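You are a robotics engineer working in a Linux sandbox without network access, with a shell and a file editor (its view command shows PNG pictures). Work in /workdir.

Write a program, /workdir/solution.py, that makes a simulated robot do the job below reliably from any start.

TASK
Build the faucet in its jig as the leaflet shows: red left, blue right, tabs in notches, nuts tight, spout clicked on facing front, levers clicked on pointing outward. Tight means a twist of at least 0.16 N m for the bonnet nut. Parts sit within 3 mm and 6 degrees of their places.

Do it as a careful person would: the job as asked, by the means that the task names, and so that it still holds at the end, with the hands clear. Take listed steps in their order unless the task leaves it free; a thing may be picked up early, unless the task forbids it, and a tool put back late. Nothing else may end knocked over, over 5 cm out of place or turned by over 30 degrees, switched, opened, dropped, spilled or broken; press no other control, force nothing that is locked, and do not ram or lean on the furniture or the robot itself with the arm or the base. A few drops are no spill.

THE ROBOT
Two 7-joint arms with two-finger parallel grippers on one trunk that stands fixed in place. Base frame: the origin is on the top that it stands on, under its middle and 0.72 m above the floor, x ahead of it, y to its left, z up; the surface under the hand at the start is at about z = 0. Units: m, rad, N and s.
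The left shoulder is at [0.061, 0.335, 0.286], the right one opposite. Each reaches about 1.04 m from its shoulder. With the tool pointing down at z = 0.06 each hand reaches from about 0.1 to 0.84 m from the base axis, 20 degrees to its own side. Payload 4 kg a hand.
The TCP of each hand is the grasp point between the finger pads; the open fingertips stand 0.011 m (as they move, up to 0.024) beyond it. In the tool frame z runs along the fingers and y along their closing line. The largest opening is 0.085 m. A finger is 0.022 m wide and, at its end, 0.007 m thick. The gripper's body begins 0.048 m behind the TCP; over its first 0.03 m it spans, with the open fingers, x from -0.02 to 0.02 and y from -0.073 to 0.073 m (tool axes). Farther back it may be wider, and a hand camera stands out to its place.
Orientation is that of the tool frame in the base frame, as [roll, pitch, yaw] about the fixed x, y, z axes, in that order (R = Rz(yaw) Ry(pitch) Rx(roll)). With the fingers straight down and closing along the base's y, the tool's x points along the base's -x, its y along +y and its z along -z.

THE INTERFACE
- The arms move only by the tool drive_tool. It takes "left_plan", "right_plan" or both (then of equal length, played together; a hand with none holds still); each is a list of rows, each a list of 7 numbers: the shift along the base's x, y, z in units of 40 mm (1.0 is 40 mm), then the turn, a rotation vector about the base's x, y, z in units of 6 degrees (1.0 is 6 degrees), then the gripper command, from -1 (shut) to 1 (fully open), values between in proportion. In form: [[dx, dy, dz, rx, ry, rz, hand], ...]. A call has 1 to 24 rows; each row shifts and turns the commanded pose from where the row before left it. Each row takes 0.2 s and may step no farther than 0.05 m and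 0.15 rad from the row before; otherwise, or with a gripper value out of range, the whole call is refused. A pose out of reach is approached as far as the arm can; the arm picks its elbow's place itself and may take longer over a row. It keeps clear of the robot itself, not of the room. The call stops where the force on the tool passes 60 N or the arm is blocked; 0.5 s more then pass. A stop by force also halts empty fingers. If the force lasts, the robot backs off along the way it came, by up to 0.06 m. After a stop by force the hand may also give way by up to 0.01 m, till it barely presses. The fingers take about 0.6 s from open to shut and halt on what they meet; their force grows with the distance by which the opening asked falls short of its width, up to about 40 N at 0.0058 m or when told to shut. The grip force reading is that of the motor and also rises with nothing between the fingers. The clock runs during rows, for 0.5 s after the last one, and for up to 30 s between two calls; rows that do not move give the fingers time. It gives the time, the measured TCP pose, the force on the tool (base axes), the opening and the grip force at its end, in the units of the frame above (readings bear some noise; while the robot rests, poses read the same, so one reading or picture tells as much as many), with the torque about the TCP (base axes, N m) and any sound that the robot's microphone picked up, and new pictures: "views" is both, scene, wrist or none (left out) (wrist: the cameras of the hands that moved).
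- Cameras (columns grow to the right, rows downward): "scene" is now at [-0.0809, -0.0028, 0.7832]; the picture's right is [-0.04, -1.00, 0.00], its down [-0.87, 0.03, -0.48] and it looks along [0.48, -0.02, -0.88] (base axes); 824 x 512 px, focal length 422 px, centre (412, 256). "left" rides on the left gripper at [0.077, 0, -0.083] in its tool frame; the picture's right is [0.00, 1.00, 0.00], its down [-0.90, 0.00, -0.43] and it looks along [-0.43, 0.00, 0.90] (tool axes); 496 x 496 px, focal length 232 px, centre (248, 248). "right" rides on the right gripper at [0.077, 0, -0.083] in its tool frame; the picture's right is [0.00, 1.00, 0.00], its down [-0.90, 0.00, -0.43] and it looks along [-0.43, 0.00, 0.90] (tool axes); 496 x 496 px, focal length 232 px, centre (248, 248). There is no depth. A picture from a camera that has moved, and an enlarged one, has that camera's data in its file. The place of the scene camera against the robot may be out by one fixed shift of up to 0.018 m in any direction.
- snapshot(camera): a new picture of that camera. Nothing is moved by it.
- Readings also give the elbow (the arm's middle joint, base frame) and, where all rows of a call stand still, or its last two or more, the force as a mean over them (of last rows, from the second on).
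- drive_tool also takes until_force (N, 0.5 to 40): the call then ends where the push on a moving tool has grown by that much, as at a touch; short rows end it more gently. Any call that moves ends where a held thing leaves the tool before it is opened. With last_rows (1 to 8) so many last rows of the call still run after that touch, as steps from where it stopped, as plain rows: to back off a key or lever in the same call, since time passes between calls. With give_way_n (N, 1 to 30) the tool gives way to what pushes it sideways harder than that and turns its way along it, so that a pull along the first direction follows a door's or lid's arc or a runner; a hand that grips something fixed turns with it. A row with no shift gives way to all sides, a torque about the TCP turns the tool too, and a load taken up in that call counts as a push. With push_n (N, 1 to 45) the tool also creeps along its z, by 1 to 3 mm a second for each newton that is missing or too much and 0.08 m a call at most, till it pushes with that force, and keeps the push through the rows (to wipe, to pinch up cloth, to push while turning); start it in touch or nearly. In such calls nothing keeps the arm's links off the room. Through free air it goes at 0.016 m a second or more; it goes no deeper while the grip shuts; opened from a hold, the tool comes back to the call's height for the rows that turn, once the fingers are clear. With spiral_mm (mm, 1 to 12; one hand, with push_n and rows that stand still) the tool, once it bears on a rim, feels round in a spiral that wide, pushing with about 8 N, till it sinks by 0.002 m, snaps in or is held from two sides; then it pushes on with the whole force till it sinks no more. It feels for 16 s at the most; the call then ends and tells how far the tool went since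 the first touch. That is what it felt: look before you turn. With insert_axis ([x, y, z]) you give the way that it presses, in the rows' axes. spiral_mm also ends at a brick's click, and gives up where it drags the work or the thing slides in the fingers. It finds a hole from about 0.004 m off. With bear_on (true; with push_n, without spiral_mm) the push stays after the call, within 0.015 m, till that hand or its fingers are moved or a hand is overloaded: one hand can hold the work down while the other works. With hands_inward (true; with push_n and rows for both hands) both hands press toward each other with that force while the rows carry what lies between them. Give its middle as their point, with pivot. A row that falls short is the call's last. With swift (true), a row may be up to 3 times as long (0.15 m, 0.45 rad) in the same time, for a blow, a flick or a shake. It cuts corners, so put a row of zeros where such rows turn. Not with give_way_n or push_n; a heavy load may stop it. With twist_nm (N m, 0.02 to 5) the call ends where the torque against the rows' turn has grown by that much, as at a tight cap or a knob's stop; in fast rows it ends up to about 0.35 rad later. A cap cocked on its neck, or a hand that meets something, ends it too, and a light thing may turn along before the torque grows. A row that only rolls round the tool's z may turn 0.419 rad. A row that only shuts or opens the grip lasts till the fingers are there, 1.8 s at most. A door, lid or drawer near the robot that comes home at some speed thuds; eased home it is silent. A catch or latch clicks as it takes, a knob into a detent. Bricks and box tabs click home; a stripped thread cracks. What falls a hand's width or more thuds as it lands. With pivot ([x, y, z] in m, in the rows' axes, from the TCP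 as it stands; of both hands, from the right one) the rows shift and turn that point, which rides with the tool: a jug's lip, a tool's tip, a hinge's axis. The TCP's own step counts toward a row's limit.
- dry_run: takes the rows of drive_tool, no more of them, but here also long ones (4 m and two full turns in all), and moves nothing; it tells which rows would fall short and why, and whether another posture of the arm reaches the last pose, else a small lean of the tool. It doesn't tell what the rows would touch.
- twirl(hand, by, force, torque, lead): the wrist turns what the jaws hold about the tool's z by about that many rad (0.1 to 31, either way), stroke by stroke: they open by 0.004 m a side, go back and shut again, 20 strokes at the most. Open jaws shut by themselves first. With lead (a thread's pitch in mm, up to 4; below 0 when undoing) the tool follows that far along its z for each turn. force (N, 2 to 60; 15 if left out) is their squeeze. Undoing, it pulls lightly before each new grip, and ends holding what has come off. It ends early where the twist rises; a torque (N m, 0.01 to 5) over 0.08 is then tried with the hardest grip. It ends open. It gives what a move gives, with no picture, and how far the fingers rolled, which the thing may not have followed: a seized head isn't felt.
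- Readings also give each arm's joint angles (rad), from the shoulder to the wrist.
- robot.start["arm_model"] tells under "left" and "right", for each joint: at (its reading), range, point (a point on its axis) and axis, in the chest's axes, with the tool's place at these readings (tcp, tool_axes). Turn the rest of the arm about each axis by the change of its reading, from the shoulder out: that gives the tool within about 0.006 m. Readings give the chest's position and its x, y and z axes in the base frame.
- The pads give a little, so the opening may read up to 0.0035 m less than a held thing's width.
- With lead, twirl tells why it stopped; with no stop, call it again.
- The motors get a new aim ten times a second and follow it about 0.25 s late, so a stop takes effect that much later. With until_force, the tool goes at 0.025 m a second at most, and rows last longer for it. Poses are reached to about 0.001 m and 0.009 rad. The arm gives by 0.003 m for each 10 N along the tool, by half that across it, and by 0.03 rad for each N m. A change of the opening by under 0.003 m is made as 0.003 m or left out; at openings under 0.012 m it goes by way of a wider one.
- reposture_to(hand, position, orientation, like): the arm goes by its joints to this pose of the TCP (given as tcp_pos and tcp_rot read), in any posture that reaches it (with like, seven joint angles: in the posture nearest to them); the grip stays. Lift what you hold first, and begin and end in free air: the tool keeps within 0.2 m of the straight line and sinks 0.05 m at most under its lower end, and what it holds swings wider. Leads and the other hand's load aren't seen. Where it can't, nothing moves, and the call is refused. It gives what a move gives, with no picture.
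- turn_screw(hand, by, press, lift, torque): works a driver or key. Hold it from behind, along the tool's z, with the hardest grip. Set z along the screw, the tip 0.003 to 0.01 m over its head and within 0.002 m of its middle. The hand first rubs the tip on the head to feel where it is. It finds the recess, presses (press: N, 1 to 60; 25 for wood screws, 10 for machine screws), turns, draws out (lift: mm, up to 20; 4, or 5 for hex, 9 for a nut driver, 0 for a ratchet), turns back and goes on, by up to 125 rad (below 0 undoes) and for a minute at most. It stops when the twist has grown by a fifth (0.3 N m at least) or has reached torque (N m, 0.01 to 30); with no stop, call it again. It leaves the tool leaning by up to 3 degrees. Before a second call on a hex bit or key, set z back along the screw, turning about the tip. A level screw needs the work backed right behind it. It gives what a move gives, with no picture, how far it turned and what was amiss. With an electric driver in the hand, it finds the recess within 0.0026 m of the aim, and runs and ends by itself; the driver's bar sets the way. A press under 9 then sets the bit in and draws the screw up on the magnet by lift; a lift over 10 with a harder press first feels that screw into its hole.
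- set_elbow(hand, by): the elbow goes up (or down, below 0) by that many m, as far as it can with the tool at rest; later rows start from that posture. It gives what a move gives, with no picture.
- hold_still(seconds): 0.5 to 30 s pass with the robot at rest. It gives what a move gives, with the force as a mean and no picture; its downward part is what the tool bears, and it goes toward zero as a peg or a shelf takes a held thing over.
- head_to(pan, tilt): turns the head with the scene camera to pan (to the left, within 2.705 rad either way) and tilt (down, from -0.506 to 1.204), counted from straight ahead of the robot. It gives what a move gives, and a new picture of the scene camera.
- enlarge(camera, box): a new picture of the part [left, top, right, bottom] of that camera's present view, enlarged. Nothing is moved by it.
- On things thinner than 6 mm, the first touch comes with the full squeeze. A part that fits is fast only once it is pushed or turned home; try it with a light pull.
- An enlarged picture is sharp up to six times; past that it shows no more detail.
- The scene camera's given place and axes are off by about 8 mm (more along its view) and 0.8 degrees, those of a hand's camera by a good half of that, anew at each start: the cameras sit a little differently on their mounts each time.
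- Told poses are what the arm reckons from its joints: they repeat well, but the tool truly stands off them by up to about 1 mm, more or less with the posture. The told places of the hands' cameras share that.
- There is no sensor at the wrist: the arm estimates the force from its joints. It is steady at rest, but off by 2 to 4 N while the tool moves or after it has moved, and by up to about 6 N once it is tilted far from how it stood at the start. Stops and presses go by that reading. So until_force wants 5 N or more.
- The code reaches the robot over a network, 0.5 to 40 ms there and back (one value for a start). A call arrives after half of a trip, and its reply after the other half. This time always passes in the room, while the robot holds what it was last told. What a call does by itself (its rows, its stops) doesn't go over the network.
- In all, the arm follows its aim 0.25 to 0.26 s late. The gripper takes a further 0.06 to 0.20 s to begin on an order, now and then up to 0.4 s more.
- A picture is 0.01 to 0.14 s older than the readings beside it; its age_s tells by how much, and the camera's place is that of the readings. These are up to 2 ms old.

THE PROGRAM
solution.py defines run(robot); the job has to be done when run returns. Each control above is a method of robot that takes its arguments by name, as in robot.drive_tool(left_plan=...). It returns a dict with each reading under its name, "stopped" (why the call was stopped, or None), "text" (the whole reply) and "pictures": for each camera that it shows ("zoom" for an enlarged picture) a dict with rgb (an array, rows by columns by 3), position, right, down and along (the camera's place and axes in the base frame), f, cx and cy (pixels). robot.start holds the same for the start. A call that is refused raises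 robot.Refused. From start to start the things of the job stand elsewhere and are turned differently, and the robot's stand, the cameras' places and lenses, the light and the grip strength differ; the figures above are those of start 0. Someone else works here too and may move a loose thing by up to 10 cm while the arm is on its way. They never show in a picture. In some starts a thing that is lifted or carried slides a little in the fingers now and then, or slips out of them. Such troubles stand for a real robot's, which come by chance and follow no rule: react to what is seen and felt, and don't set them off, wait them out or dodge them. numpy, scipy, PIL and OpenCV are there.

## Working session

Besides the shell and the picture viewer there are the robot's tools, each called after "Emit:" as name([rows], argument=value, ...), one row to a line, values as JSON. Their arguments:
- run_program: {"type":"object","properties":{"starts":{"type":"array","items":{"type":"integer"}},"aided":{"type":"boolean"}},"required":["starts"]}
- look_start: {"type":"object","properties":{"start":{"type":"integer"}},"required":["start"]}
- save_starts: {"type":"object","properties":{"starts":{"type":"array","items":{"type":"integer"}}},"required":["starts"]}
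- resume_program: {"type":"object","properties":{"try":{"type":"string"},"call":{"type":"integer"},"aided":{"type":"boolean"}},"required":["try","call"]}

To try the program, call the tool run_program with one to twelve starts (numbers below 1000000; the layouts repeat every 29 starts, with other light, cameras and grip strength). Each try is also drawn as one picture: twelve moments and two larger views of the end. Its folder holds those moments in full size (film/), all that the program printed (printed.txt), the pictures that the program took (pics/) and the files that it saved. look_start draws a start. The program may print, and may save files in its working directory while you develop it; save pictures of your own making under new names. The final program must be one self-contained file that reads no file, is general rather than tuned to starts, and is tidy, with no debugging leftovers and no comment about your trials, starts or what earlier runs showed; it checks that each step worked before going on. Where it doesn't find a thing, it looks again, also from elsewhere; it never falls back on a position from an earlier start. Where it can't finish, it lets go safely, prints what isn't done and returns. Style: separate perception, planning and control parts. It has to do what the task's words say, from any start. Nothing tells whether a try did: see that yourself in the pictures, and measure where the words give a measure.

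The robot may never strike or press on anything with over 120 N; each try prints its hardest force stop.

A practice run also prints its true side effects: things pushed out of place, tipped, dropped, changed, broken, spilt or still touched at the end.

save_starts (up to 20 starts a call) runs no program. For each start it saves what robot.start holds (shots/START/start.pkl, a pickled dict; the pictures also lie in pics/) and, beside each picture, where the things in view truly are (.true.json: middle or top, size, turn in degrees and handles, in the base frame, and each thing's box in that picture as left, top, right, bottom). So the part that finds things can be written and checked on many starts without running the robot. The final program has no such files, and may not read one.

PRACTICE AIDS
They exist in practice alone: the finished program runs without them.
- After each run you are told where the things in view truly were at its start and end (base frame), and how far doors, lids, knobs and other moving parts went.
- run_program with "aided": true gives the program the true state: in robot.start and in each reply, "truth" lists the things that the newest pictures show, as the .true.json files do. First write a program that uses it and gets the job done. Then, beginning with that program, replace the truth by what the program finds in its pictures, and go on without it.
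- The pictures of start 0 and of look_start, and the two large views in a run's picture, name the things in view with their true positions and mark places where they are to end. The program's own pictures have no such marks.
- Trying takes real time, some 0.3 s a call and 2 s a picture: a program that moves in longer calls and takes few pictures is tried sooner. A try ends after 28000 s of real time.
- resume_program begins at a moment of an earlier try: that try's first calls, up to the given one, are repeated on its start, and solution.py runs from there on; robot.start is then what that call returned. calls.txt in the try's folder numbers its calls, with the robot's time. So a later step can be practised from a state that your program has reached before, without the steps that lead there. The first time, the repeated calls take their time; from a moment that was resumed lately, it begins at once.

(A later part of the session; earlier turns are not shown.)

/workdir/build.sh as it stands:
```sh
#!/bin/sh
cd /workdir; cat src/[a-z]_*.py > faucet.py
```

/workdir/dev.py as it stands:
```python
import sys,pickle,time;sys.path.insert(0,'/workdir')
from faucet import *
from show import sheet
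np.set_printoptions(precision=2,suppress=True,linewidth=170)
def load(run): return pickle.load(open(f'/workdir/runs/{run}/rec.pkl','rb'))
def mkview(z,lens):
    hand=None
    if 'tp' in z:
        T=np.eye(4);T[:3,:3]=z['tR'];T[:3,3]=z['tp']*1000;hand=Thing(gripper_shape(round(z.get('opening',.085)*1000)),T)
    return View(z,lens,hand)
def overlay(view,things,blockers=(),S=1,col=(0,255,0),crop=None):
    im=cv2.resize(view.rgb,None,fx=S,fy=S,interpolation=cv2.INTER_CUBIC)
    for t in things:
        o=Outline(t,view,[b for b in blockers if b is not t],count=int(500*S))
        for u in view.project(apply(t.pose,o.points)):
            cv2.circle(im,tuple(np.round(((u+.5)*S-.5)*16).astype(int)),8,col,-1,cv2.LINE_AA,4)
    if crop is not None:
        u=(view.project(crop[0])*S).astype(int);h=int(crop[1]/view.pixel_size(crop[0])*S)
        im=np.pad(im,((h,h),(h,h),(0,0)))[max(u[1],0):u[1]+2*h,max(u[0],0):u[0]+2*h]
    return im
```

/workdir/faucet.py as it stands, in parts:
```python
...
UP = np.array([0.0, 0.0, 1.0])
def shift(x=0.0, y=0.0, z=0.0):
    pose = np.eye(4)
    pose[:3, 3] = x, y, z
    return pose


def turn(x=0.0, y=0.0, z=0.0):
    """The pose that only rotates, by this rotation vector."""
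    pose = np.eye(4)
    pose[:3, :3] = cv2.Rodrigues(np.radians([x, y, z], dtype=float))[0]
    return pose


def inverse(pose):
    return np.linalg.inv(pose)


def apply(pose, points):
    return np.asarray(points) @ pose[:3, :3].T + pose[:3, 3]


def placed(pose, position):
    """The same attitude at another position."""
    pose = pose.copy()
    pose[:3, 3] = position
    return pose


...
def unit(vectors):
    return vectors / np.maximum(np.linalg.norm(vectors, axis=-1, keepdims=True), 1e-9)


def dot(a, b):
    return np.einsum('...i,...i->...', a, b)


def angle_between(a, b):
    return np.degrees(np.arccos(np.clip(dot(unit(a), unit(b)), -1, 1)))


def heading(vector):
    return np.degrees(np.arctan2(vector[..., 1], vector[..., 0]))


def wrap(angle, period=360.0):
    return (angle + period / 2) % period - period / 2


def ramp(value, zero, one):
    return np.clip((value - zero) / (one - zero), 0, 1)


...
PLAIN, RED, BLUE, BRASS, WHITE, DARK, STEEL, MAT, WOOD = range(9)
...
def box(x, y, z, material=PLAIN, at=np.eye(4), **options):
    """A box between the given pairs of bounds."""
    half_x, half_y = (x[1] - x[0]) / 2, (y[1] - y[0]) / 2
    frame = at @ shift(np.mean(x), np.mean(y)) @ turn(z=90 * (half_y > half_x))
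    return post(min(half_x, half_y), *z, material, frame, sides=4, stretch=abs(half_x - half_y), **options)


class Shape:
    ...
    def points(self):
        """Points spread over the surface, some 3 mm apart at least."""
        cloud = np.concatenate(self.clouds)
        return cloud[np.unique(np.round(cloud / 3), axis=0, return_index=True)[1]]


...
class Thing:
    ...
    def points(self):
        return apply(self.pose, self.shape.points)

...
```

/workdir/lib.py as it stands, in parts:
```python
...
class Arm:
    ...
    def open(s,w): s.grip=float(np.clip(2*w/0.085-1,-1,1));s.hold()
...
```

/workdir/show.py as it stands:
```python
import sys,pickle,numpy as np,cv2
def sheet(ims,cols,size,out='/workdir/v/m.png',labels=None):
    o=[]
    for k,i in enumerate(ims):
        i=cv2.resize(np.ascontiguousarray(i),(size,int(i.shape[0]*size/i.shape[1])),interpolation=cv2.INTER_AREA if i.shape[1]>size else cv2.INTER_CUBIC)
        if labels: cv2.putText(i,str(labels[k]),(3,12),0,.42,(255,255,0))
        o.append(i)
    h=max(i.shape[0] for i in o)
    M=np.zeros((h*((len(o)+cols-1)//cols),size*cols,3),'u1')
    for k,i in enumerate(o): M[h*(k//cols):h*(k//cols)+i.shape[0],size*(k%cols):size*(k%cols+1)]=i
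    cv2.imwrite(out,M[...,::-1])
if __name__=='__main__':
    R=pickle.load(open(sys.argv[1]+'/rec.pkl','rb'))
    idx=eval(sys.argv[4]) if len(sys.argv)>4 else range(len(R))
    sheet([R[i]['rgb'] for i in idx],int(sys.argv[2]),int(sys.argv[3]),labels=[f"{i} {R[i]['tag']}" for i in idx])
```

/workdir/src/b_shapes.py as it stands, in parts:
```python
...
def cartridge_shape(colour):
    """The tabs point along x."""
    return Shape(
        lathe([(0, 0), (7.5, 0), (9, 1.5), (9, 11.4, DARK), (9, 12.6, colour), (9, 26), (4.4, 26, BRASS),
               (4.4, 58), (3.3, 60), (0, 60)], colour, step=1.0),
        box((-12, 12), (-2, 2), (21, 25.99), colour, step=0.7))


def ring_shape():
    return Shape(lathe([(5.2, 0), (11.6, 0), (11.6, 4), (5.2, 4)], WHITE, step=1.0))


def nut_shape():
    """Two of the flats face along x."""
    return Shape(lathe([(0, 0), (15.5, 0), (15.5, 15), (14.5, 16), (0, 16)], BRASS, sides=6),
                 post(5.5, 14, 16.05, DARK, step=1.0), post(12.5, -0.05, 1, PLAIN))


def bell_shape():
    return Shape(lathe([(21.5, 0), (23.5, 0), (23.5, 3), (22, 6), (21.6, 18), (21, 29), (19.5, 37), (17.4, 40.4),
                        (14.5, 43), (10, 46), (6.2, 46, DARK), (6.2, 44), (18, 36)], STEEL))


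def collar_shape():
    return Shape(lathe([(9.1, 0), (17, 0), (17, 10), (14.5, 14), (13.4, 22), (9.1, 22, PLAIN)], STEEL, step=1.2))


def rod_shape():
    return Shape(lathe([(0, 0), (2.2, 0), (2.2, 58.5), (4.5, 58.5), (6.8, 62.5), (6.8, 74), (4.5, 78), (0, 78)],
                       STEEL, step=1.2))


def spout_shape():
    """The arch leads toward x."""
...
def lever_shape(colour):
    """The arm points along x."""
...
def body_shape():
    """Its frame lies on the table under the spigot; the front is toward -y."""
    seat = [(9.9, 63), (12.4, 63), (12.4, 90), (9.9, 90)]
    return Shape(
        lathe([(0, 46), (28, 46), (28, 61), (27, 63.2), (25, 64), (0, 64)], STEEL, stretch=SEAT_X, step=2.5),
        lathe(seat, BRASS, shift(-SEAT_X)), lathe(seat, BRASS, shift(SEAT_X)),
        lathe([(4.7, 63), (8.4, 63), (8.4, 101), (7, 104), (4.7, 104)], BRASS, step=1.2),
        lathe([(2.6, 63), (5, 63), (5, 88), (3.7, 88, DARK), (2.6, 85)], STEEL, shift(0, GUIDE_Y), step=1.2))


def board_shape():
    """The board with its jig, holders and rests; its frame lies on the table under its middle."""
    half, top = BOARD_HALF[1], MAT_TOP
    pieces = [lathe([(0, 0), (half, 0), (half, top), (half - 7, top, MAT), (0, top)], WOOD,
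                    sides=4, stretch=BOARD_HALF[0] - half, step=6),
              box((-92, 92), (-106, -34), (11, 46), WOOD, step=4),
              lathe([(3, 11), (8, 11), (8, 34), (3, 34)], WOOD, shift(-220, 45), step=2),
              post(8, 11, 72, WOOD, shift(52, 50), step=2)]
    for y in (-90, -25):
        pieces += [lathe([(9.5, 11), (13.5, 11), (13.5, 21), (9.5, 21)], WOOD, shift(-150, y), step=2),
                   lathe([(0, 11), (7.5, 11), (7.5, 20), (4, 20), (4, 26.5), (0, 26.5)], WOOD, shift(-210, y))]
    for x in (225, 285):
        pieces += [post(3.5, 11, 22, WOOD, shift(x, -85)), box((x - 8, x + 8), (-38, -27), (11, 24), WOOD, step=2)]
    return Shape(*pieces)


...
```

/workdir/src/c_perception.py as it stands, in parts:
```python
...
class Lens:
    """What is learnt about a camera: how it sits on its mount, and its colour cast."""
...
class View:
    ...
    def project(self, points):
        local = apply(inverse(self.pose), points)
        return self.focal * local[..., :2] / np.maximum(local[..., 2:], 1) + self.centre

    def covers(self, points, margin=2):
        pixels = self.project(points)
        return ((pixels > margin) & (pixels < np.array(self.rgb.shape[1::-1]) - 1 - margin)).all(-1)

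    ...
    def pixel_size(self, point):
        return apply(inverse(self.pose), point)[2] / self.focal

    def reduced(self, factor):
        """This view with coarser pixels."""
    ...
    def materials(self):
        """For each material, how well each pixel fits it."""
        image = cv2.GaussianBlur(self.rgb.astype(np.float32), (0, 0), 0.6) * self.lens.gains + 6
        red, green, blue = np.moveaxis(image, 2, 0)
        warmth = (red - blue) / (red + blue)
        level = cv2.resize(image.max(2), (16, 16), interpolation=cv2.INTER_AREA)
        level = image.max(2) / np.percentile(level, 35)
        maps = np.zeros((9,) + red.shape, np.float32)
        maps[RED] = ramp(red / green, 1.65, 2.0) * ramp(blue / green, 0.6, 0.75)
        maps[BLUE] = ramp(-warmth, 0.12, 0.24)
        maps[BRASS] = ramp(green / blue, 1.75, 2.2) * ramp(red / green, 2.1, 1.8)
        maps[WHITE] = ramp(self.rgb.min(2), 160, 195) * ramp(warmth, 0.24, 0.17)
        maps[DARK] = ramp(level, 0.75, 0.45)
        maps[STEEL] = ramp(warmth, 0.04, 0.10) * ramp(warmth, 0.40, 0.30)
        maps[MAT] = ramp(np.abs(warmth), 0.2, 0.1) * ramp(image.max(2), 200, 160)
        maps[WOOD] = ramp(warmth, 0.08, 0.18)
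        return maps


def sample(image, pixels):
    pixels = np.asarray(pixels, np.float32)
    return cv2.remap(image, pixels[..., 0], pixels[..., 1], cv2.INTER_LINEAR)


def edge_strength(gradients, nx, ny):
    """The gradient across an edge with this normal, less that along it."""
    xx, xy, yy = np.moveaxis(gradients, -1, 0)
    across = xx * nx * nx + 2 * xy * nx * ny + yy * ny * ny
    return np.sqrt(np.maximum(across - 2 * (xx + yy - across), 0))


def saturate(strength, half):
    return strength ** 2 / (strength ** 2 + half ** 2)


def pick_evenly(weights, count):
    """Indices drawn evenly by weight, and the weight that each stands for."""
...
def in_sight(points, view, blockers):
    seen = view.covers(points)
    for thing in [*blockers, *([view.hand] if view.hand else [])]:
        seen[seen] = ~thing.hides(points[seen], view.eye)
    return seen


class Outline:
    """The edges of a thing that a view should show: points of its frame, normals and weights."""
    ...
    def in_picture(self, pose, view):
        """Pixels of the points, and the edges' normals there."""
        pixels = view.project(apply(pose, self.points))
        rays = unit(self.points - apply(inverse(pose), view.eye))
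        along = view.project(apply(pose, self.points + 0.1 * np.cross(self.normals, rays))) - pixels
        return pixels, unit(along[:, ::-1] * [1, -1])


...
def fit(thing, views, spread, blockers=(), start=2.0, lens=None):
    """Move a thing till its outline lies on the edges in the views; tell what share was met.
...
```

View /workdir/v/m.png

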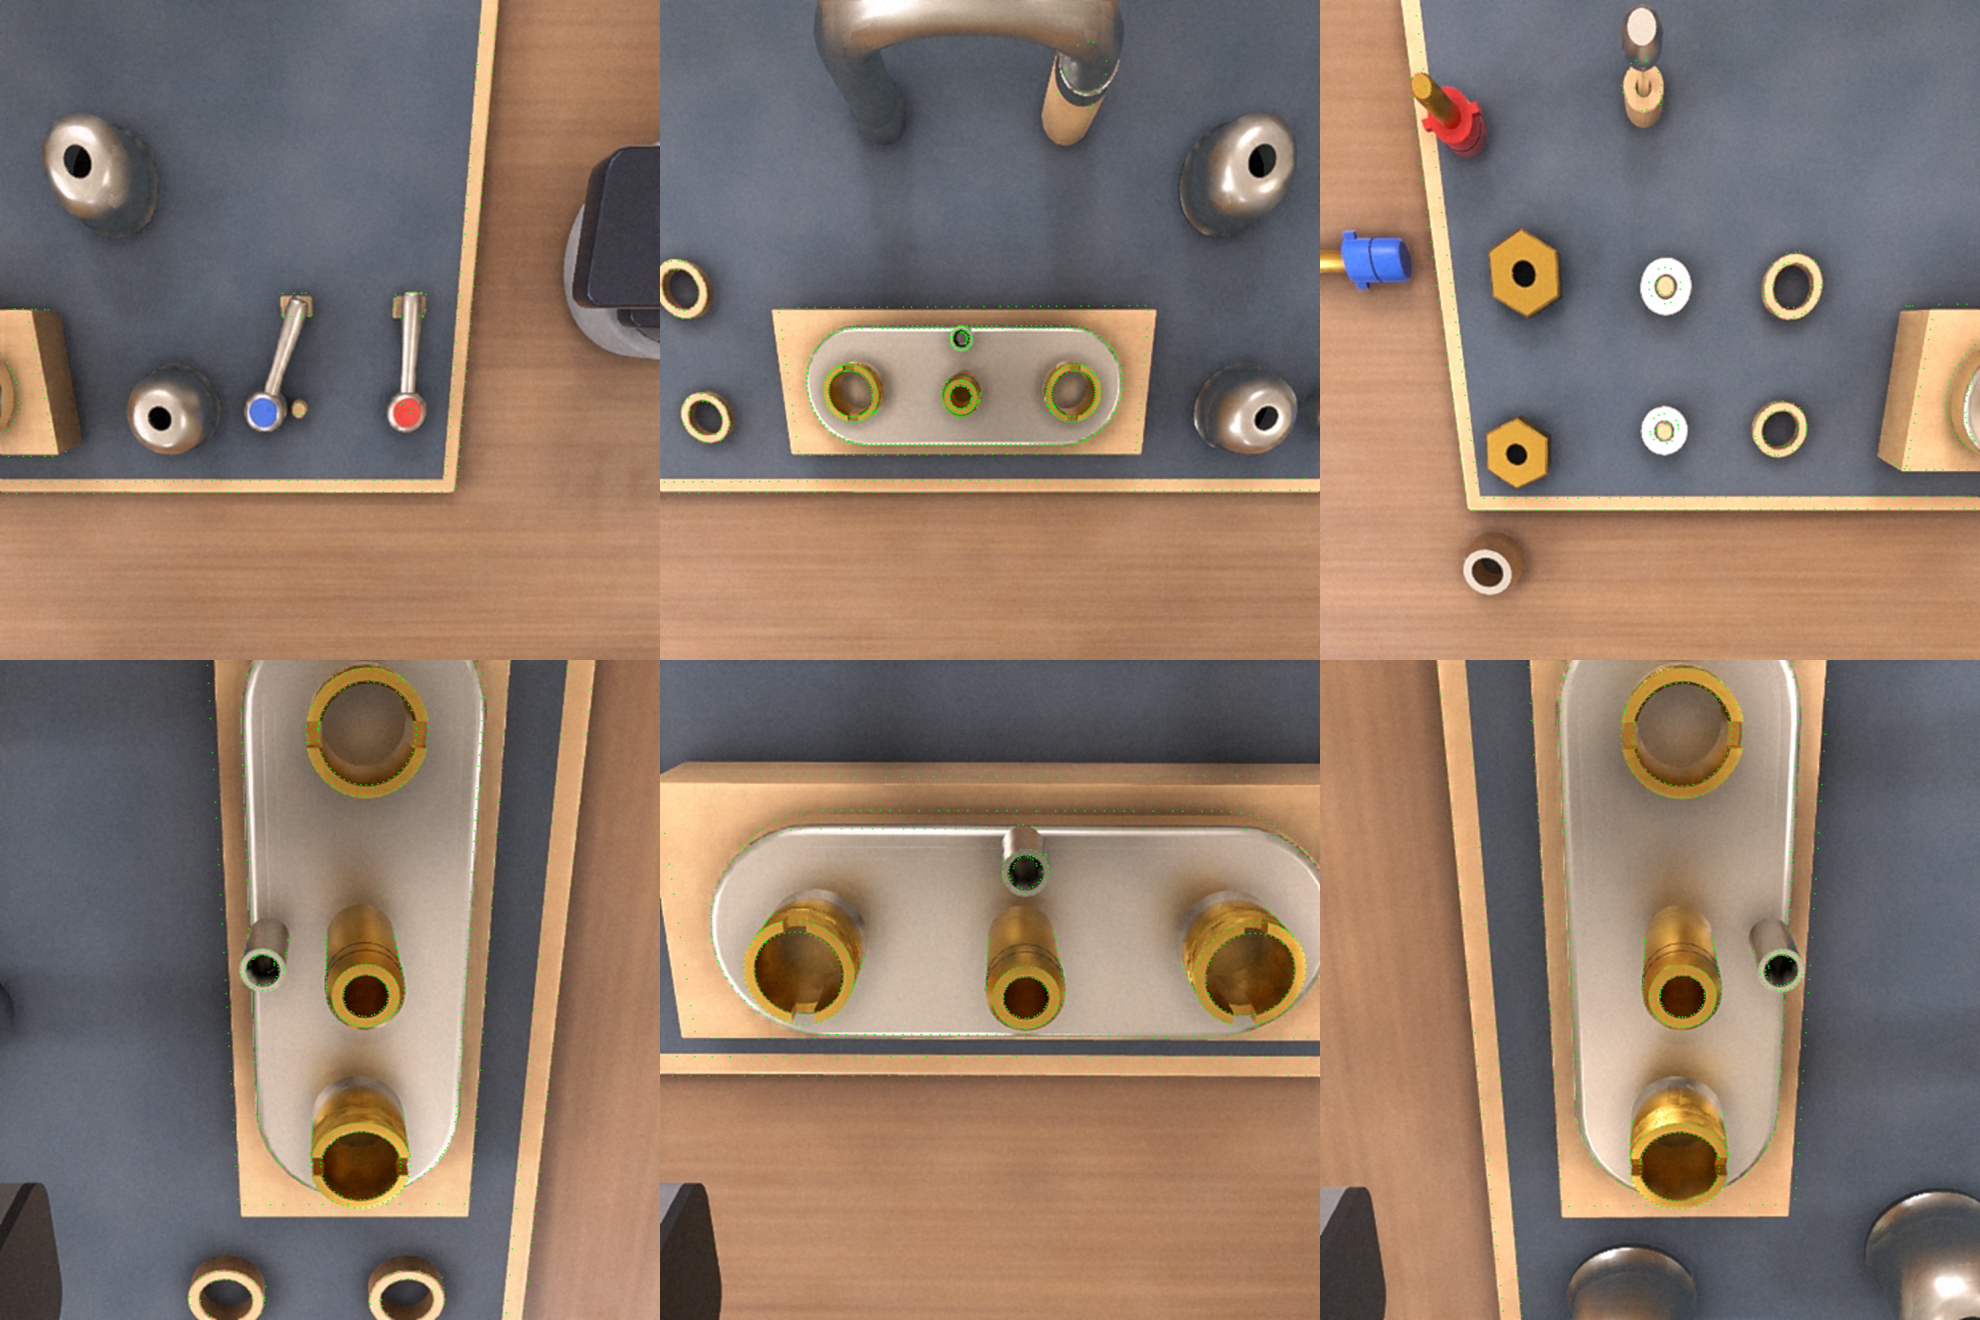

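```bash
cd /workdir; cat >> src/b_shapes.py <<'E'


def attitudes(*families):
    """Rotations from (tilt, headings of the tilt, spins about the part's own axis)."""
    return [turn(z=lean) @ turn(y=tilt) @ turn(z=spin)
            for tilt, leans, spins in families for lean in leans for spin in spins]


def around(count, span=360):
    return np.arange(count) * span / count


@dataclass(eq=False)
class Kind:
    """What is known of a kind of part before it is seen."""
    shape: Shape
    colour: int        # the material that gives it away
    period: float      # it looks the same after this turn about its axis; 0 if it is round
    rests: list        # the attitudes that it commonly rests in
    tumbles: list      # further attitudes that it may have after a fall


def make_kinds():
    kinds = dict(
        ring=Kind(ring_shape(), WHITE, 0, attitudes((0, [0], [0])), attitudes((25, around(8), [0]))),
        nut=Kind(nut_shape(), BRASS, 60, attitudes((0, [0], around(5, 60))),
                 attitudes((22, around(8), around(3, 60)), (90, around(18), [0]), (180, [0], around(5, 60)))),
        bell=Kind(bell_shape(), STEEL, 0, attitudes((0, [0], [0]), (12, around(6), [0]), (22, around(12), [0])),
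                  attitudes((94, around(24), [0]), (180, [0], [0]))),
        collar=Kind(collar_shape(), STEEL, 0, attitudes((0, [0], [0]), (17, around(6), [0]), (32, around(12), [0])),
                    attitudes((90, around(24), [0]), (180, [0], [0]))),
        rod=Kind(rod_shape(), STEEL, 0, attitudes((0, [0], [0])), attitudes((86, around(48), [0]))),
        spout=Kind(spout_shape(), STEEL, 360, attitudes((0, [0], around(48))),
                   attitudes((90, around(48), [90, -90]))))
    for name, colour in (('red', RED), ('blue', BLUE)):
        kinds[name + ' cartridge'] = Kind(
            cartridge_shape(colour), colour, 180,
            attitudes((0, [0], around(12, 180)), (90, around(30), [55, 90, 125])),
            attitudes((15, around(8), around(4, 180)), (75, around(24), [90]), (105, around(24), [90])))
        kinds[name + ' lever'] = Kind(
            lever_shape(colour), colour, 360,
            attitudes((0, around(36), [0]), (15, around(36), [0]), (28, around(36), [0])),
            attitudes((90, around(36), [85, -85]), (180, around(36), [0])))
    return kinds
E
cat >> src/c_perception.py <<'E'


class Skin:
    """The faces of a thing that a view should show, with their materials."""

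    def __init__(self, thing, view, blockers=(), count=40):
        faces = thing.shape.faces
        rays = unit(faces[:, :3] - apply(inverse(thing.pose), view.eye))
        areas, normals = -dot(faces[:, 3:6], rays), unit(faces[:, 3:6])
        mirrored = (rays - 2 * dot(rays, normals)[:, None] * normals) @ thing.pose[2, :3]
        areas = np.maximum(areas, 0) * ((faces[:, 6] != STEEL) | (mirrored > 0.3))
        drawn = [pick_evenly(areas * (faces[:, 6] == material), count) for material in range(PLAIN + 1, WOOD + 1)]
        index, weights = (np.concatenate(column) for column in zip(*drawn))
        seen = in_sight(apply(thing.pose, faces[index, :3]), view, [thing, *blockers])
        self.points, self.weights = faces[index[seen], :3], weights[seen]
        self.materials = faces[index[seen], 6].astype(int)


class Evidence:
    """A view at a coarser scale, as maps of materials and of edges in eight directions."""
    PAD = 60

    def __init__(self, view, point, pixel):
        self.view = view.reduced(pixel / view.pixel_size(point))
        edges = [saturate(edge_strength(self.view.gradients, np.cos(a), np.sin(a)), 0.035)
                 for a in np.radians(around(8, 180), dtype=np.float32)]
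        edges = [cv2.GaussianBlur(edge, (0, 0), 0.9) for edge in edges]
        self.maps = np.pad(np.r_[self.view.materials(), edges], ((0, 0), (self.PAD,) * 2, (self.PAD,) * 2))

    def read(self, channels, pixels, moves):
        """Map values at the pixels (rows) for each move of all of them (columns)."""
        _, height, width = self.maps.shape
        moves = np.round(np.clip(moves, -self.PAD, self.PAD)).astype(int) @ [1, width]
        cells = np.round(pixels + self.PAD).astype(int) @ [1, width] + channels * height * width
        return self.maps.take(cells[:, None] + moves, mode='clip')


def likeness(thing, evidence, moves, blockers=()):
    """How well edges and materials match for each move of a thing, each from 0 to 1."""
    edge_sum, edge_weight = np.zeros(len(moves)), 1e-6
    skin_sum, skin_weight = np.zeros((WOOD + 1, len(moves))), np.zeros(WOOD + 1)
    for item in evidence:
        view = item.view
        steps = view.project(thing.middle + moves) - view.project(thing.middle)
        outline, skin = Outline(thing, view, blockers, 110), Skin(thing, view, blockers, 30)
        pixels, normals = outline.in_picture(thing.pose, view)
        channels = WOOD + 1 + np.round(heading(normals) / 22.5).astype(int) % 8
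        edge_sum += outline.weights.astype(np.float32) @ item.read(channels, pixels, steps)
        edge_weight += outline.weights.sum()
        shares = (skin.materials == np.arange(WOOD + 1)[:, None]) * skin.weights
        skin_sum += shares.astype(np.float32) @ item.read(
            skin.materials, view.project(apply(thing.pose, skin.points)), steps)
        skin_weight += shares.sum(1)
    say = np.minimum(skin_weight / (40 * len(evidence)), 1)
    say[[DARK, STEEL]] *= 0.5
    matches = 0.1 + 0.9 * skin_sum / (skin_weight[:, None] + 1e-6)
    return edge_sum / edge_weight, np.exp((say @ np.log(matches) + 0.1 * np.log(0.5)) / (say.sum() + 0.1))


def search(shape, poses, evidence, moves, keep=3):
    """Try each pose with each move; give the best few as (score, thing)."""
    found = []
    for pose in poses:
        edges, skin = likeness(Thing(shape, pose), evidence, moves)
        best = np.argmax(edges * skin)
        found.append((edges[best] * skin[best], Thing(shape, shift(*moves[best]) @ pose)))
    return sorted(found, key=lambda item: -item[0])[:keep]


def grid(radius, step, heights=(0,)):
    """Moves that fill a disc, at each of some heights."""
    line = np.arange(-(radius // step), radius // step + 1) * step
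    moves = np.array(list(itertools.product(line, line, heights)), float)
    return moves[np.hypot(moves[:, 0], moves[:, 1]) <= radius]
E
./build.sh
cat >> dev.py <<'E'
KINDS=make_kinds()
NAME={'red valve cartridge':'red cartridge','blue valve cartridge':'blue cartridge','packing ring':'ring','bonnet nut':'nut','handle bell':'bell','spout collar':'collar','lift rod':'rod','gooseneck spout':'spout','red dot lever':'red lever','blue dot lever':'blue lever'}
YAW0={'red cartridge':90,'blue cartridge':90,'spout':-90,'red lever':180}
def terr(name,thing,t):
    k=KINDS[name];tilt=angle_between(thing.pose[:3,2],UP)
    yaw=wrap(heading(thing.pose[:3,0])-t['yaw']-YAW0.get(name,0),k.period) if k.period and t['tilt']<45 else 0
    return np.r_[thing.middle-np.array(t['centre'])*1000,tilt-t['tilt'],yaw]
def tpose(name,t):
    P=turn(z=t['yaw']+YAW0.get(name,0));return placed(P,np.array(t['centre'])*1000-apply(P,KINDS[name].shape.middle))
def gains(views,board):
    c=[]
    for v in views:
        P=apply(board.pose,np.array(list(itertools.product(range(-300,301,20),range(-120,121,20),[12.]))));P=P[v.covers(P)]
        c.append(sample(v.rgb,v.project(P)[None])[0])
    c=np.concatenate(c).astype(float);m=np.median(c/c.mean(1,keepdims=True),0);return (1/m).astype('f4'),np.median(c,0)
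E
cat > t_mat.py <<'E'
from dev import *
L=pickle.load(open('lens.pkl','rb'));BOARD=board_shape();ims=[]
for s in (0,3,7,10,11,13,19,24):
    R=load(f'018_start{s}');lens=Lens();lens.offset=L[s];V=[mkview(z,lens) for z in R[1:4]]
    b=[t for t in R[0]['truth'] if 'body' in t['name']][0]
    board=Thing(BOARD,shift(b['centre'][0]*1000,b['centre'][1]*1000)@turn(z=b['yaw'])@shift(0,70))
    g,c=gains(V,board);print(s,g,c);lens.gains=g*np.float32([.92,1,1.08])
    for v in V:
        m=v.materials();col=np.array([[0,0,0],[255,0,0],[0,0,255],[255,200,0],[255,255,255],[0,120,120],[0,200,0],[0,0,0],[0,0,0]])
        ims.append(np.clip(np.einsum('khw,kc->hwc',m,col),0,255).astype('u1'))
sheet(ims,6,300)
E
python t_mat.py
```

```text
0 [1.02 0.99 0.99] [101. 104. 102.]
3 [1.04 0.99 0.97] [111.  117.5 118. ]
7 [1.06 0.99 0.95] [101. 108. 112.]
10 [1.06 1.02 0.93] [100. 104. 111.]
11 [1.02 0.98 1.  ] [ 95. 100.  96.]
13 [1.08 0.98 0.94] [115. 126. 130.]
19 [0.99 0.98 1.03] [113. 115. 108.]
24 [1.01 0.97 1.01] [95. 99. 93.]
```

View /workdir/v/m.png

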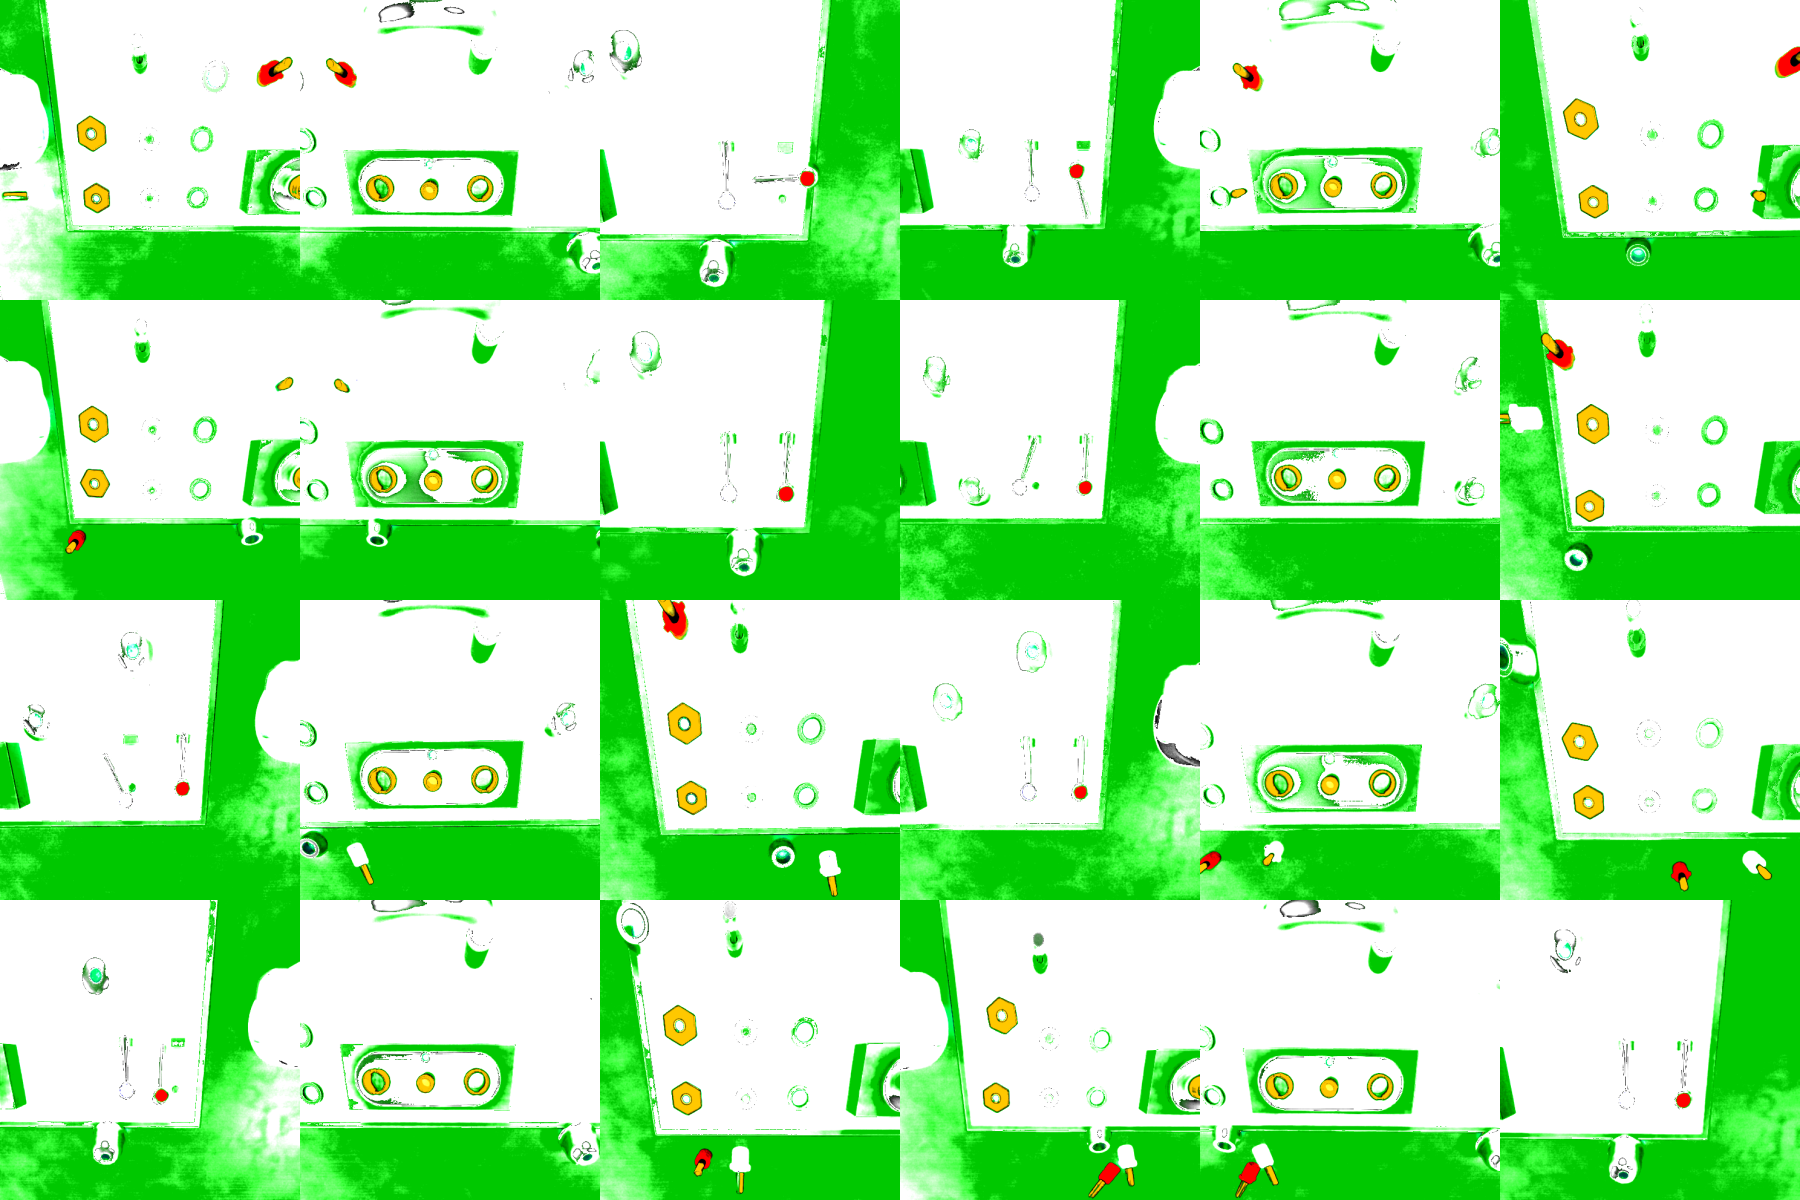

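```bash
cd /workdir; cat > t_col.py <<'E'
from dev import *
import collections
L=pickle.load(open('lens.pkl','rb'));BOARD=board_shape();D=collections.defaultdict(list)
MN='PLAIN RED BLUE BRASS WHITE DARK STEEL MAT WOOD'.split()
for s in (0,3,7,10,11,13,19,24):
    R=load(f'018_start{s}');lens=Lens();lens.offset=L[s];V=[mkview(z,lens) for z in R]
    b=[t for t in R[0]['truth'] if 'body' in t['name']][0]
    board=Thing(BOARD,shift(b['centre'][0]*1000,b['centre'][1]*1000)@turn(z=b['yaw'])@shift(0,70))
    g,c=gains(V[1:4],board)
    def col(v,P):
        P=P[v.covers(P)]
        return sample(v.rgb,v.project(P)[None])[0]*g+6 if len(P) else np.zeros((0,3))
    for v in V[1:4]:
        D['table'].append(col(v,apply(board.pose,np.array(list(itertools.product(range(-400,401,10),range(-220,-150,10),[0.]))))))
        sk=Skin(board,v,count=200)
        for m in (MAT,WOOD): D[MN[m]].append(col(v,apply(board.pose,sk.points[sk.materials==m])))
    for z,v in zip(R[8:],V[8:]):
        if z['tag'] not in NAME: continue
        t=min([t for t in z['truth'] if t['name']==z['tag']],key=lambda t:np.linalg.norm(t['centre']-z['pt']))
        if t['tilt']>2: continue
        n=NAME[z['tag']];th=Thing(KINDS[n].shape,tpose(n,t));sk=Skin(th,v,count=60)
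        for m in set(sk.materials): D[n.split()[-1]+' '+MN[m]].append(col(v,apply(th.pose,sk.points[sk.materials==m])))
for k,v in sorted(D.items()):
    c=np.concatenate(v);r,g,b=c.T;q=lambda x:np.percentile(x,[3,15,50,85,97])
    print(f'{k:16}','warm',q((r-b)/(r+b)),'r/g',q(r/g),'g/b',q(g/b),'max',q(c.max(1)).astype(int))
E
python t_col.py
```

```text
MAT              warm [-0.03 -0.02 -0.    0.02  0.24] r/g [0.97 0.98 1.   1.03 1.25] g/b [0.97 0.98 1.   1.03 1.29] max [ 73  93 111 130 211]
WOOD             warm [0.11 0.17 0.28 0.34 0.51] r/g [1.1  1.15 1.25 1.35 1.43] g/b [1.12 1.21 1.42 1.51 2.21] max [108 164 228 267 279]
bell DARK        warm [0.04 0.09 0.14 0.16 0.16] r/g [1.02 1.05 1.13 1.15 1.16] g/b [1.07 1.14 1.17 1.19 1.2 ] max [ 39  46 159 244 249]
bell STEEL       warm [0.02 0.1  0.15 0.17 0.19] r/g [1.04 1.1  1.15 1.16 1.18] g/b [1.01 1.11 1.18 1.21 1.25] max [148 177 220 264 278]
cartridge BLUE   warm [-0.47 -0.45 -0.41 -0.16  0.16] r/g [0.64 0.67 0.73 1.   1.36] g/b [0.55 0.56 0.57 0.73 1.05] max [ 92 139 190 222 239]
cartridge BRASS  warm [-0.15  0.43  0.57  0.68  0.76] r/g [0.89 1.36 1.44 2.08 3.44] g/b [0.77 1.47 2.4  2.76 3.66] max [ 89 112 178 234 264]
cartridge DARK   warm [-0.31 -0.16  0.35  0.53  0.62] r/g [0.81 0.97 1.96 2.43 2.87] g/b [0.65 0.73 1.01 1.45 1.63] max [ 78 105 137 180 243]
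cartridge RED    warm [0.25 0.43 0.58 0.63 0.64] r/g [1.44 2.06 3.15 3.54 3.71] g/b [1.   1.09 1.19 1.36 1.56] max [ 98 155 222 259 280]
collar STEEL     warm [0.12 0.14 0.16 0.17 0.21] r/g [1.12 1.14 1.15 1.16 1.23] g/b [1.14 1.18 1.19 1.21 1.25] max [135 178 214 229 238]
lever BLUE       warm [-0.56 -0.45 -0.39 -0.35 -0.21] r/g [0.54 0.66 0.74 0.78 0.92] g/b [0.53 0.57 0.6  0.62 0.7 ] max [181 194 225 243 247]
lever RED        warm [0.46 0.5  0.54 0.6  0.67] r/g [2.29 2.61 2.89 3.34 4.15] g/b [1.11 1.14 1.17 1.19 1.24] max [228 234 273 280 281]
lever STEEL      warm [0.01 0.05 0.13 0.17 0.22] r/g [1.03 1.06 1.13 1.16 1.24] g/b [0.96 1.04 1.15 1.2  1.26] max [164 195 232 271 280]
nut BRASS        warm [0.17 0.55 0.57 0.59 0.63] r/g [1.12 1.37 1.39 1.41 1.52] g/b [1.26 2.49 2.62 2.71 2.92] max [ 84 176 214 246 261]
nut DARK         warm [-0.03 -0.    0.03  0.1   0.53] r/g [0.95 0.98 1.03 1.1  1.37] g/b [0.93 0.98 1.04 1.17 2.34] max [ 13  18  25  33 158]
ring WHITE       warm [0.01 0.03 0.06 0.07 0.17] r/g [1.02 1.03 1.06 1.09 1.19] g/b [1.   1.02 1.05 1.09 1.19] max [116 240 265 275 280]
rod STEEL        warm [0.13 0.15 0.16 0.17 0.23] r/g [1.13 1.14 1.15 1.17 1.26] g/b [1.15 1.17 1.19 1.21 1.24] max [122 169 194 230 239]
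spout STEEL      warm [-0.    0.06  0.15  0.17  0.19] r/g [0.98 1.06 1.14 1.16 1.17] g/b [0.99 1.04 1.18 1.22 1.25] max [ 79 168 215 260 279]
table            warm [0.26 0.3  0.32 0.34 0.35] r/g [1.32 1.36 1.38 1.4  1.42] g/b [1.29 1.37 1.41 1.45 1.47] max [148 172 196 220 238]
```

```bash
cd /workdir; python - <<'E'
import re
p='src/c_perception.py';s=open(p).read()
a=s.index("        maps[RED] =");b=s.index("        return maps")
s=s[:a]+'''        maps[RED] = ramp(red / green, 1.7, 2.1) * ramp(green / blue, 1.9, 1.6)
        maps[BLUE] = ramp(warmth, -0.1, -0.22)
        maps[BRASS] = ramp(green / blue, 1.6, 2.05) * ramp(red / green, 2.6, 2.0)
        maps[WHITE] = ramp(level, 1.15, 1.6) * ramp(image.min(2), 160, 200) * ramp(warmth, 0.14, 0.09)
        maps[DARK] = ramp(level, 0.8, 0.5)
        maps[STEEL] = np.maximum(ramp(warmth, 0.03, 0.08), maps[WHITE]) * ramp(warmth, 0.26, 0.20)
        maps[MAT] = ramp(np.abs(warmth), 0.16, 0.08) * ramp(image.max(2), 200, 160)
        maps[WOOD] = ramp(warmth, 0.1, 0.2)
'''+s[b:]
s=s.replace("np.percentile(level, 35)","np.percentile(level, 25)")
open(p,'w').write(s)
p='src/b_shapes.py';s=open(p).read()
s=s.replace("[(21.5, 0), (23.5, 0)","[(0, 40), (18, 36), (21.5, 0), (23.5, 0)").replace("(6.2, 46, DARK), (6.2, 44), (18, 36)]","(6.2, 46, DARK), (0, 46)]")
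s=s.replace("[(9.1, 0), (17, 0), (17, 10), (14.5, 14), (13.4, 22), (9.1, 22, PLAIN)], STEEL","[(0, 0), (9.1, 0, STEEL), (17, 0), (17, 10), (14.5, 14), (13.4, 22), (9.1, 22, PLAIN),\n                        (9.1, 0.3, DARK), (0, 0.3)], DARK")
s=s.replace("box((-92, 92), (-106, -34), (11, 46)","box((-90, 90), (-105, -35), (11, 54)").replace("(0, 46), (28, 46), (28, 61)","(0, 54), (28, 54), (28, 61)")
open(p,'w').write(s)
E
./build.sh
cat > t_loc.py <<'E'
from dev import *
L=pickle.load(open('lens.pkl','rb'));BOARD=board_shape();rng=np.random.default_rng(0);OUT=[];ims=[];lab=[]
def locate(kind,views,guess):
    pixel=max(0.5,kind.shape.radius/55)
    ev=[Evidence(v,guess,pixel) for v in views]
    poses=[placed(a,guess-apply(a,kind.shape.middle)) for a in kind.rests]
    c=search(kind.shape,poses,ev,grid(8,pixel*1.5,np.arange(-6,7,2)))
    out=[]
    for sc,t in c:
        q=fit(t,views,[3,3,3,6,6,10],start=1.5);e,k=likeness(t,ev,np.zeros((1,3)));out.append((q*k[0],q,k[0],sc,t))
    return max(out,key=lambda o:o[0])
for s in (0,3,7,10,11,13,19,24):
    R=load(f'018_start{s}');lens=Lens();lens.offset=L[s];V=[mkview(z,lens) for z in R]
    b=[t for t in R[0]['truth'] if 'body' in t['name']][0]
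    board=Thing(BOARD,shift(b['centre'][0]*1000,b['centre'][1]*1000)@turn(z=b['yaw'])@shift(0,70))
    lens.gains,c=gains(V[1:4],board)
    for i in range(8,34,2):
        z=R[i]
        if z['tag'] not in NAME: continue
        t=min([t for t in R[0]['truth'] if t['name']==z['tag']],key=lambda t:np.linalg.norm(t['centre']-z['pt']));n=NAME[z['tag']]
        t0=time.time();o=locate(KINDS[n],V[i:i+2],np.array(t['centre'])*1000+rng.uniform(-4,4,3))
        e=terr(n,o[4],t);OUT.append((s,i,n,o[4].pose,t,e,o[:4],time.time()-t0))
pickle.dump(OUT,open('loc.pkl','wb'))
for n in KINDS:
    X=[o for o in OUT if o[2]==n];E=np.array([o[5] for o in X]);Q=np.array([o[6] for o in X])
    print(f'{n:15}',len(X),'med',np.median(E,0),'max',np.abs(E).max(0),'qmin',Q.min(0),'qmed',np.median(Q,0),round(np.mean([o[7] for o in X]),2))
for o in OUT:
    if np.abs(o[5][:3]).max()>2.2 or np.abs(o[5][3:]).max()>3.5: print(o[:3],o[4]['tilt'],o[5],np.array(o[6]))
E
time python t_loc.py
```

```text
ring            16 med [-0.23 -0.12  0.18  2.52  0.  ] max [0.9  0.77 1.93 3.83 0.  ] qmin [0.66 0.78 0.83 0.76] qmed [0.79 0.9  0.88 0.79] 0.1
nut             16 med [ 0.19  0.18 -0.58  2.86 -0.42] max [0.68 0.86 2.09 6.78 0.68] qmin [0.75 0.8  0.9  0.41] qmed [0.79 0.85 0.95 0.54] 0.23
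bell            16 med [-0.18 -0.08 -0.05  0.23  0.  ] max [0.92 0.86 1.16 0.97 0.  ] qmin [0.44 0.5  0.64 0.33] qmed [0.52 0.64 0.91 0.49] 0.38
collar          8 med [-0.19 -0.35  0.61  0.17  0.  ] max [1.58 1.19 4.81 0.97 0.  ] qmin [0.53 0.59 0.69 0.2 ] qmed [0.73 0.84 0.91 0.62] 0.39
rod             8 med [0.23 0.16 0.36 0.49 0.  ] max [1.34 0.69 1.84 1.36 0.  ] qmin [0.63 0.71 0.89 0.53] qmed [0.71 0.8  0.89 0.56] 0.1
spout           8 med [-0.06 -0.26 -2.41  1.73 -0.36] max [  0.88   1.41   5.08   2.54 179.42] qmin [0.29 0.35 0.84 0.33] qmed [0.4  0.47 0.86 0.4 ] 0.51
red cartridge   8 med [-0.68 -0.05  0.13  0.14  0.1 ] max [1.42 0.65 3.36 3.02 1.11] qmin [0.47 0.58 0.74 0.41] qmed [0.56 0.7  0.78 0.45] 1.09
red lever       8 med [-0.13  0.19 -1.44  0.86 -0.63] max [1.29 1.34 3.08 2.04 1.46] qmin [0.52 0.57 0.9  0.51] qmed [0.54 0.59 0.92 0.57] 0.95
blue cartridge  8 med [-0.45  0.08  0.39  0.24  0.  ] max [1.55 0.89 2.39 1.94 0.94] qmin [0.46 0.68 0.64 0.4 ] qmed [0.56 0.75 0.73 0.5 ] 1.09
blue lever      8 med [-0.24  0.15 -1.91  1.29 -0.91] max [1.31 1.17 3.13 2.17 2.07] qmin [0.47 0.5  0.91 0.49] qmed [0.51 0.55 0.93 0.62] 0.99
(0, 24, 'spout') 0 [  -0.68   -0.91   -0.55    0.34 -179.42] [0.29 0.35 0.84 0.42]
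(0, 30, 'blue lever') 0 [ 0.95 -1.17 -2.36  1.86 -1.37] [0.51 0.54 0.93 0.63]
(3, 16, 'spout') 0 [ 0.43 -0.17 -2.35  2.2  -0.23] [0.43 0.49 0.86 0.46]
(3, 30, 'nut') 0 [ 0.25  0.43 -2.09  5.4  -0.1 ] [0.83 0.86 0.96 0.53]
(7, 8, 'red cartridge') 0 [-1.42 -0.65 -3.36  0.39  0.32] [0.64 0.77 0.83 0.48]
(7, 24, 'spout') 0 [-0.74 -1.41 -4.1   0.69 -0.15] [0.43 0.5  0.86 0.38]
(10, 26, 'nut') 0 [ 0.26  0.66 -1.02  4.09 -0.42] [0.83 0.86 0.96 0.68]
(10, 30, 'collar') 0 [ 0.68  1.19 -4.81  0.74  0.  ] [0.55 0.59 0.93 0.68]
(10, 32, 'blue cartridge') 90 [-1.55  0.15  2.39  1.93  0.  ] [0.5  0.69 0.72 0.5 ]
(11, 16, 'spout') 0 [-0.21  0.5  -2.23  2.07 -0.4 ] [0.39 0.46 0.85 0.4 ]
(11, 30, 'nut') 0 [ 0.36  0.84 -0.79  6.78 -0.24] [0.75 0.8  0.94 0.51]
(11, 32, 'nut') 0 [-0.21  0.25 -1.09  4.59 -0.04] [0.88 0.92 0.95 0.52]
(13, 8, 'red lever') 0 [-0.59  0.8  -2.31  1.89 -1.2 ] [0.55 0.6  0.93 0.58]
(13, 12, 'blue lever') 0 [-0.41  0.86 -3.13  0.86 -0.6 ] [0.47 0.5  0.94 0.63]
(13, 16, 'spout') 0 [ 0.09  0.13 -2.47  2.03 -0.57] [0.38 0.44 0.86 0.37]
(13, 22, 'ring') 0 [-0.73  0.06  0.31  3.83  0.  ] [0.66 0.78 0.86 0.76]
(13, 28, 'nut') 0 [-0.26  0.53 -0.34  6.35 -0.42] [0.84 0.88 0.95 0.55]
(13, 30, 'nut') 0 [-0.52  0.16 -0.74  5.04 -0.25] [0.87 0.92 0.95 0.64]
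(19, 16, 'spout') 0 [ 0.12  0.66 -4.6   1.42  0.17] [0.41 0.49 0.85 0.44]
(19, 28, 'nut') 0 [ 0.21  0.86 -1.62  5.88  0.07] [0.81 0.85 0.95 0.73]
(19, 30, 'nut') 0 [ 0.62  0.2  -0.51  5.4   0.36] [0.81 0.84 0.96 0.54]
(24, 24, 'spout') 0 [-0.88 -1.05 -5.08  1.19 -0.33] [0.42 0.48 0.88 0.33]
(24, 30, 'blue lever') 0 [-1.18 -0.84 -2.57  2.17  2.07] [0.48 0.52 0.91 0.49]
(24, 32, 'red lever') 0 [ 0.15 -0.95 -3.08  2.04 -1.46] [0.52 0.59 0.9  0.64]
real	0m53.167s
user	1m10.446s
sys	0m0.372s
```

```bash
cd /workdir; cat > t_side.py <<'E'
from dev import *
import json
d=np.load('d1.npy');lens=Lens();lens.offset=shift(*d[:3]*1000)@turn(*np.degrees(d[3:]))
R=load('008_start1');T={}
for c in ['scene','left','right']:
    for x in json.load(open(f'shots/1/pics/000_{c}.true.json'))['things']: T[x['name'],tuple(x['centre'])]=x
T=list(T.values());ims=[];INST=[]
TAG={'cart':'cartridge','spout':'spout','nut':'nut','ring':'ring','rod':'rod','collar':'collar','bell':'bell','lever':'lever'}
for z in R[9:]:
    if z['tag'] not in TAG: continue
    t=min([t for t in T if TAG[z['tag']] in NAME.get(t['name'],'')],key=lambda t:np.linalg.norm(t['centre'][:2]-z['pt'][:2]));n=NAME[t['name']]
    P=tpose(n,t);P[2,3]=round(t['foot_top_z'][0]*1000)
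    th=Thing(KINDS[n].shape,P);v=mkview(z,lens);q=fit(th,[v],[.7,.7,.1,.1,.1,2],start=1)
    print(n,round(q,2),terr(n,th,t));ims.append(overlay(v,[th],S=2,crop=(th.middle,th.shape.radius*1.1)));INST.append((n,th.pose,[z],lens.offset))
sheet(ims,4,490)
pickle.dump(INST,open('side.pkl','wb'))
E
python t_side.py
```

```text
blue cartridge 0.77 [-0.68  0.04 -0.05  0.02  0.89]
spout 0.29 [-1.16  0.36  0.17  0.05  2.49]
nut 0.84 [-0.39 -0.37 -0.01  0.02  0.34]
ring 0.83 [-0.1  -0.57  0.03  0.01  0.  ]
rod 0.56 [-0.56 -0.58  0.11  0.02  0.  ]
collar 0.8 [-0.77 -1.64  0.16  0.    0.  ]
bell 0.63 [-0.16 -0.26  0.01  0.01  0.  ]
blue lever 0.58 [ 1.57  1.09  0.18  0.04 -3.94]
```

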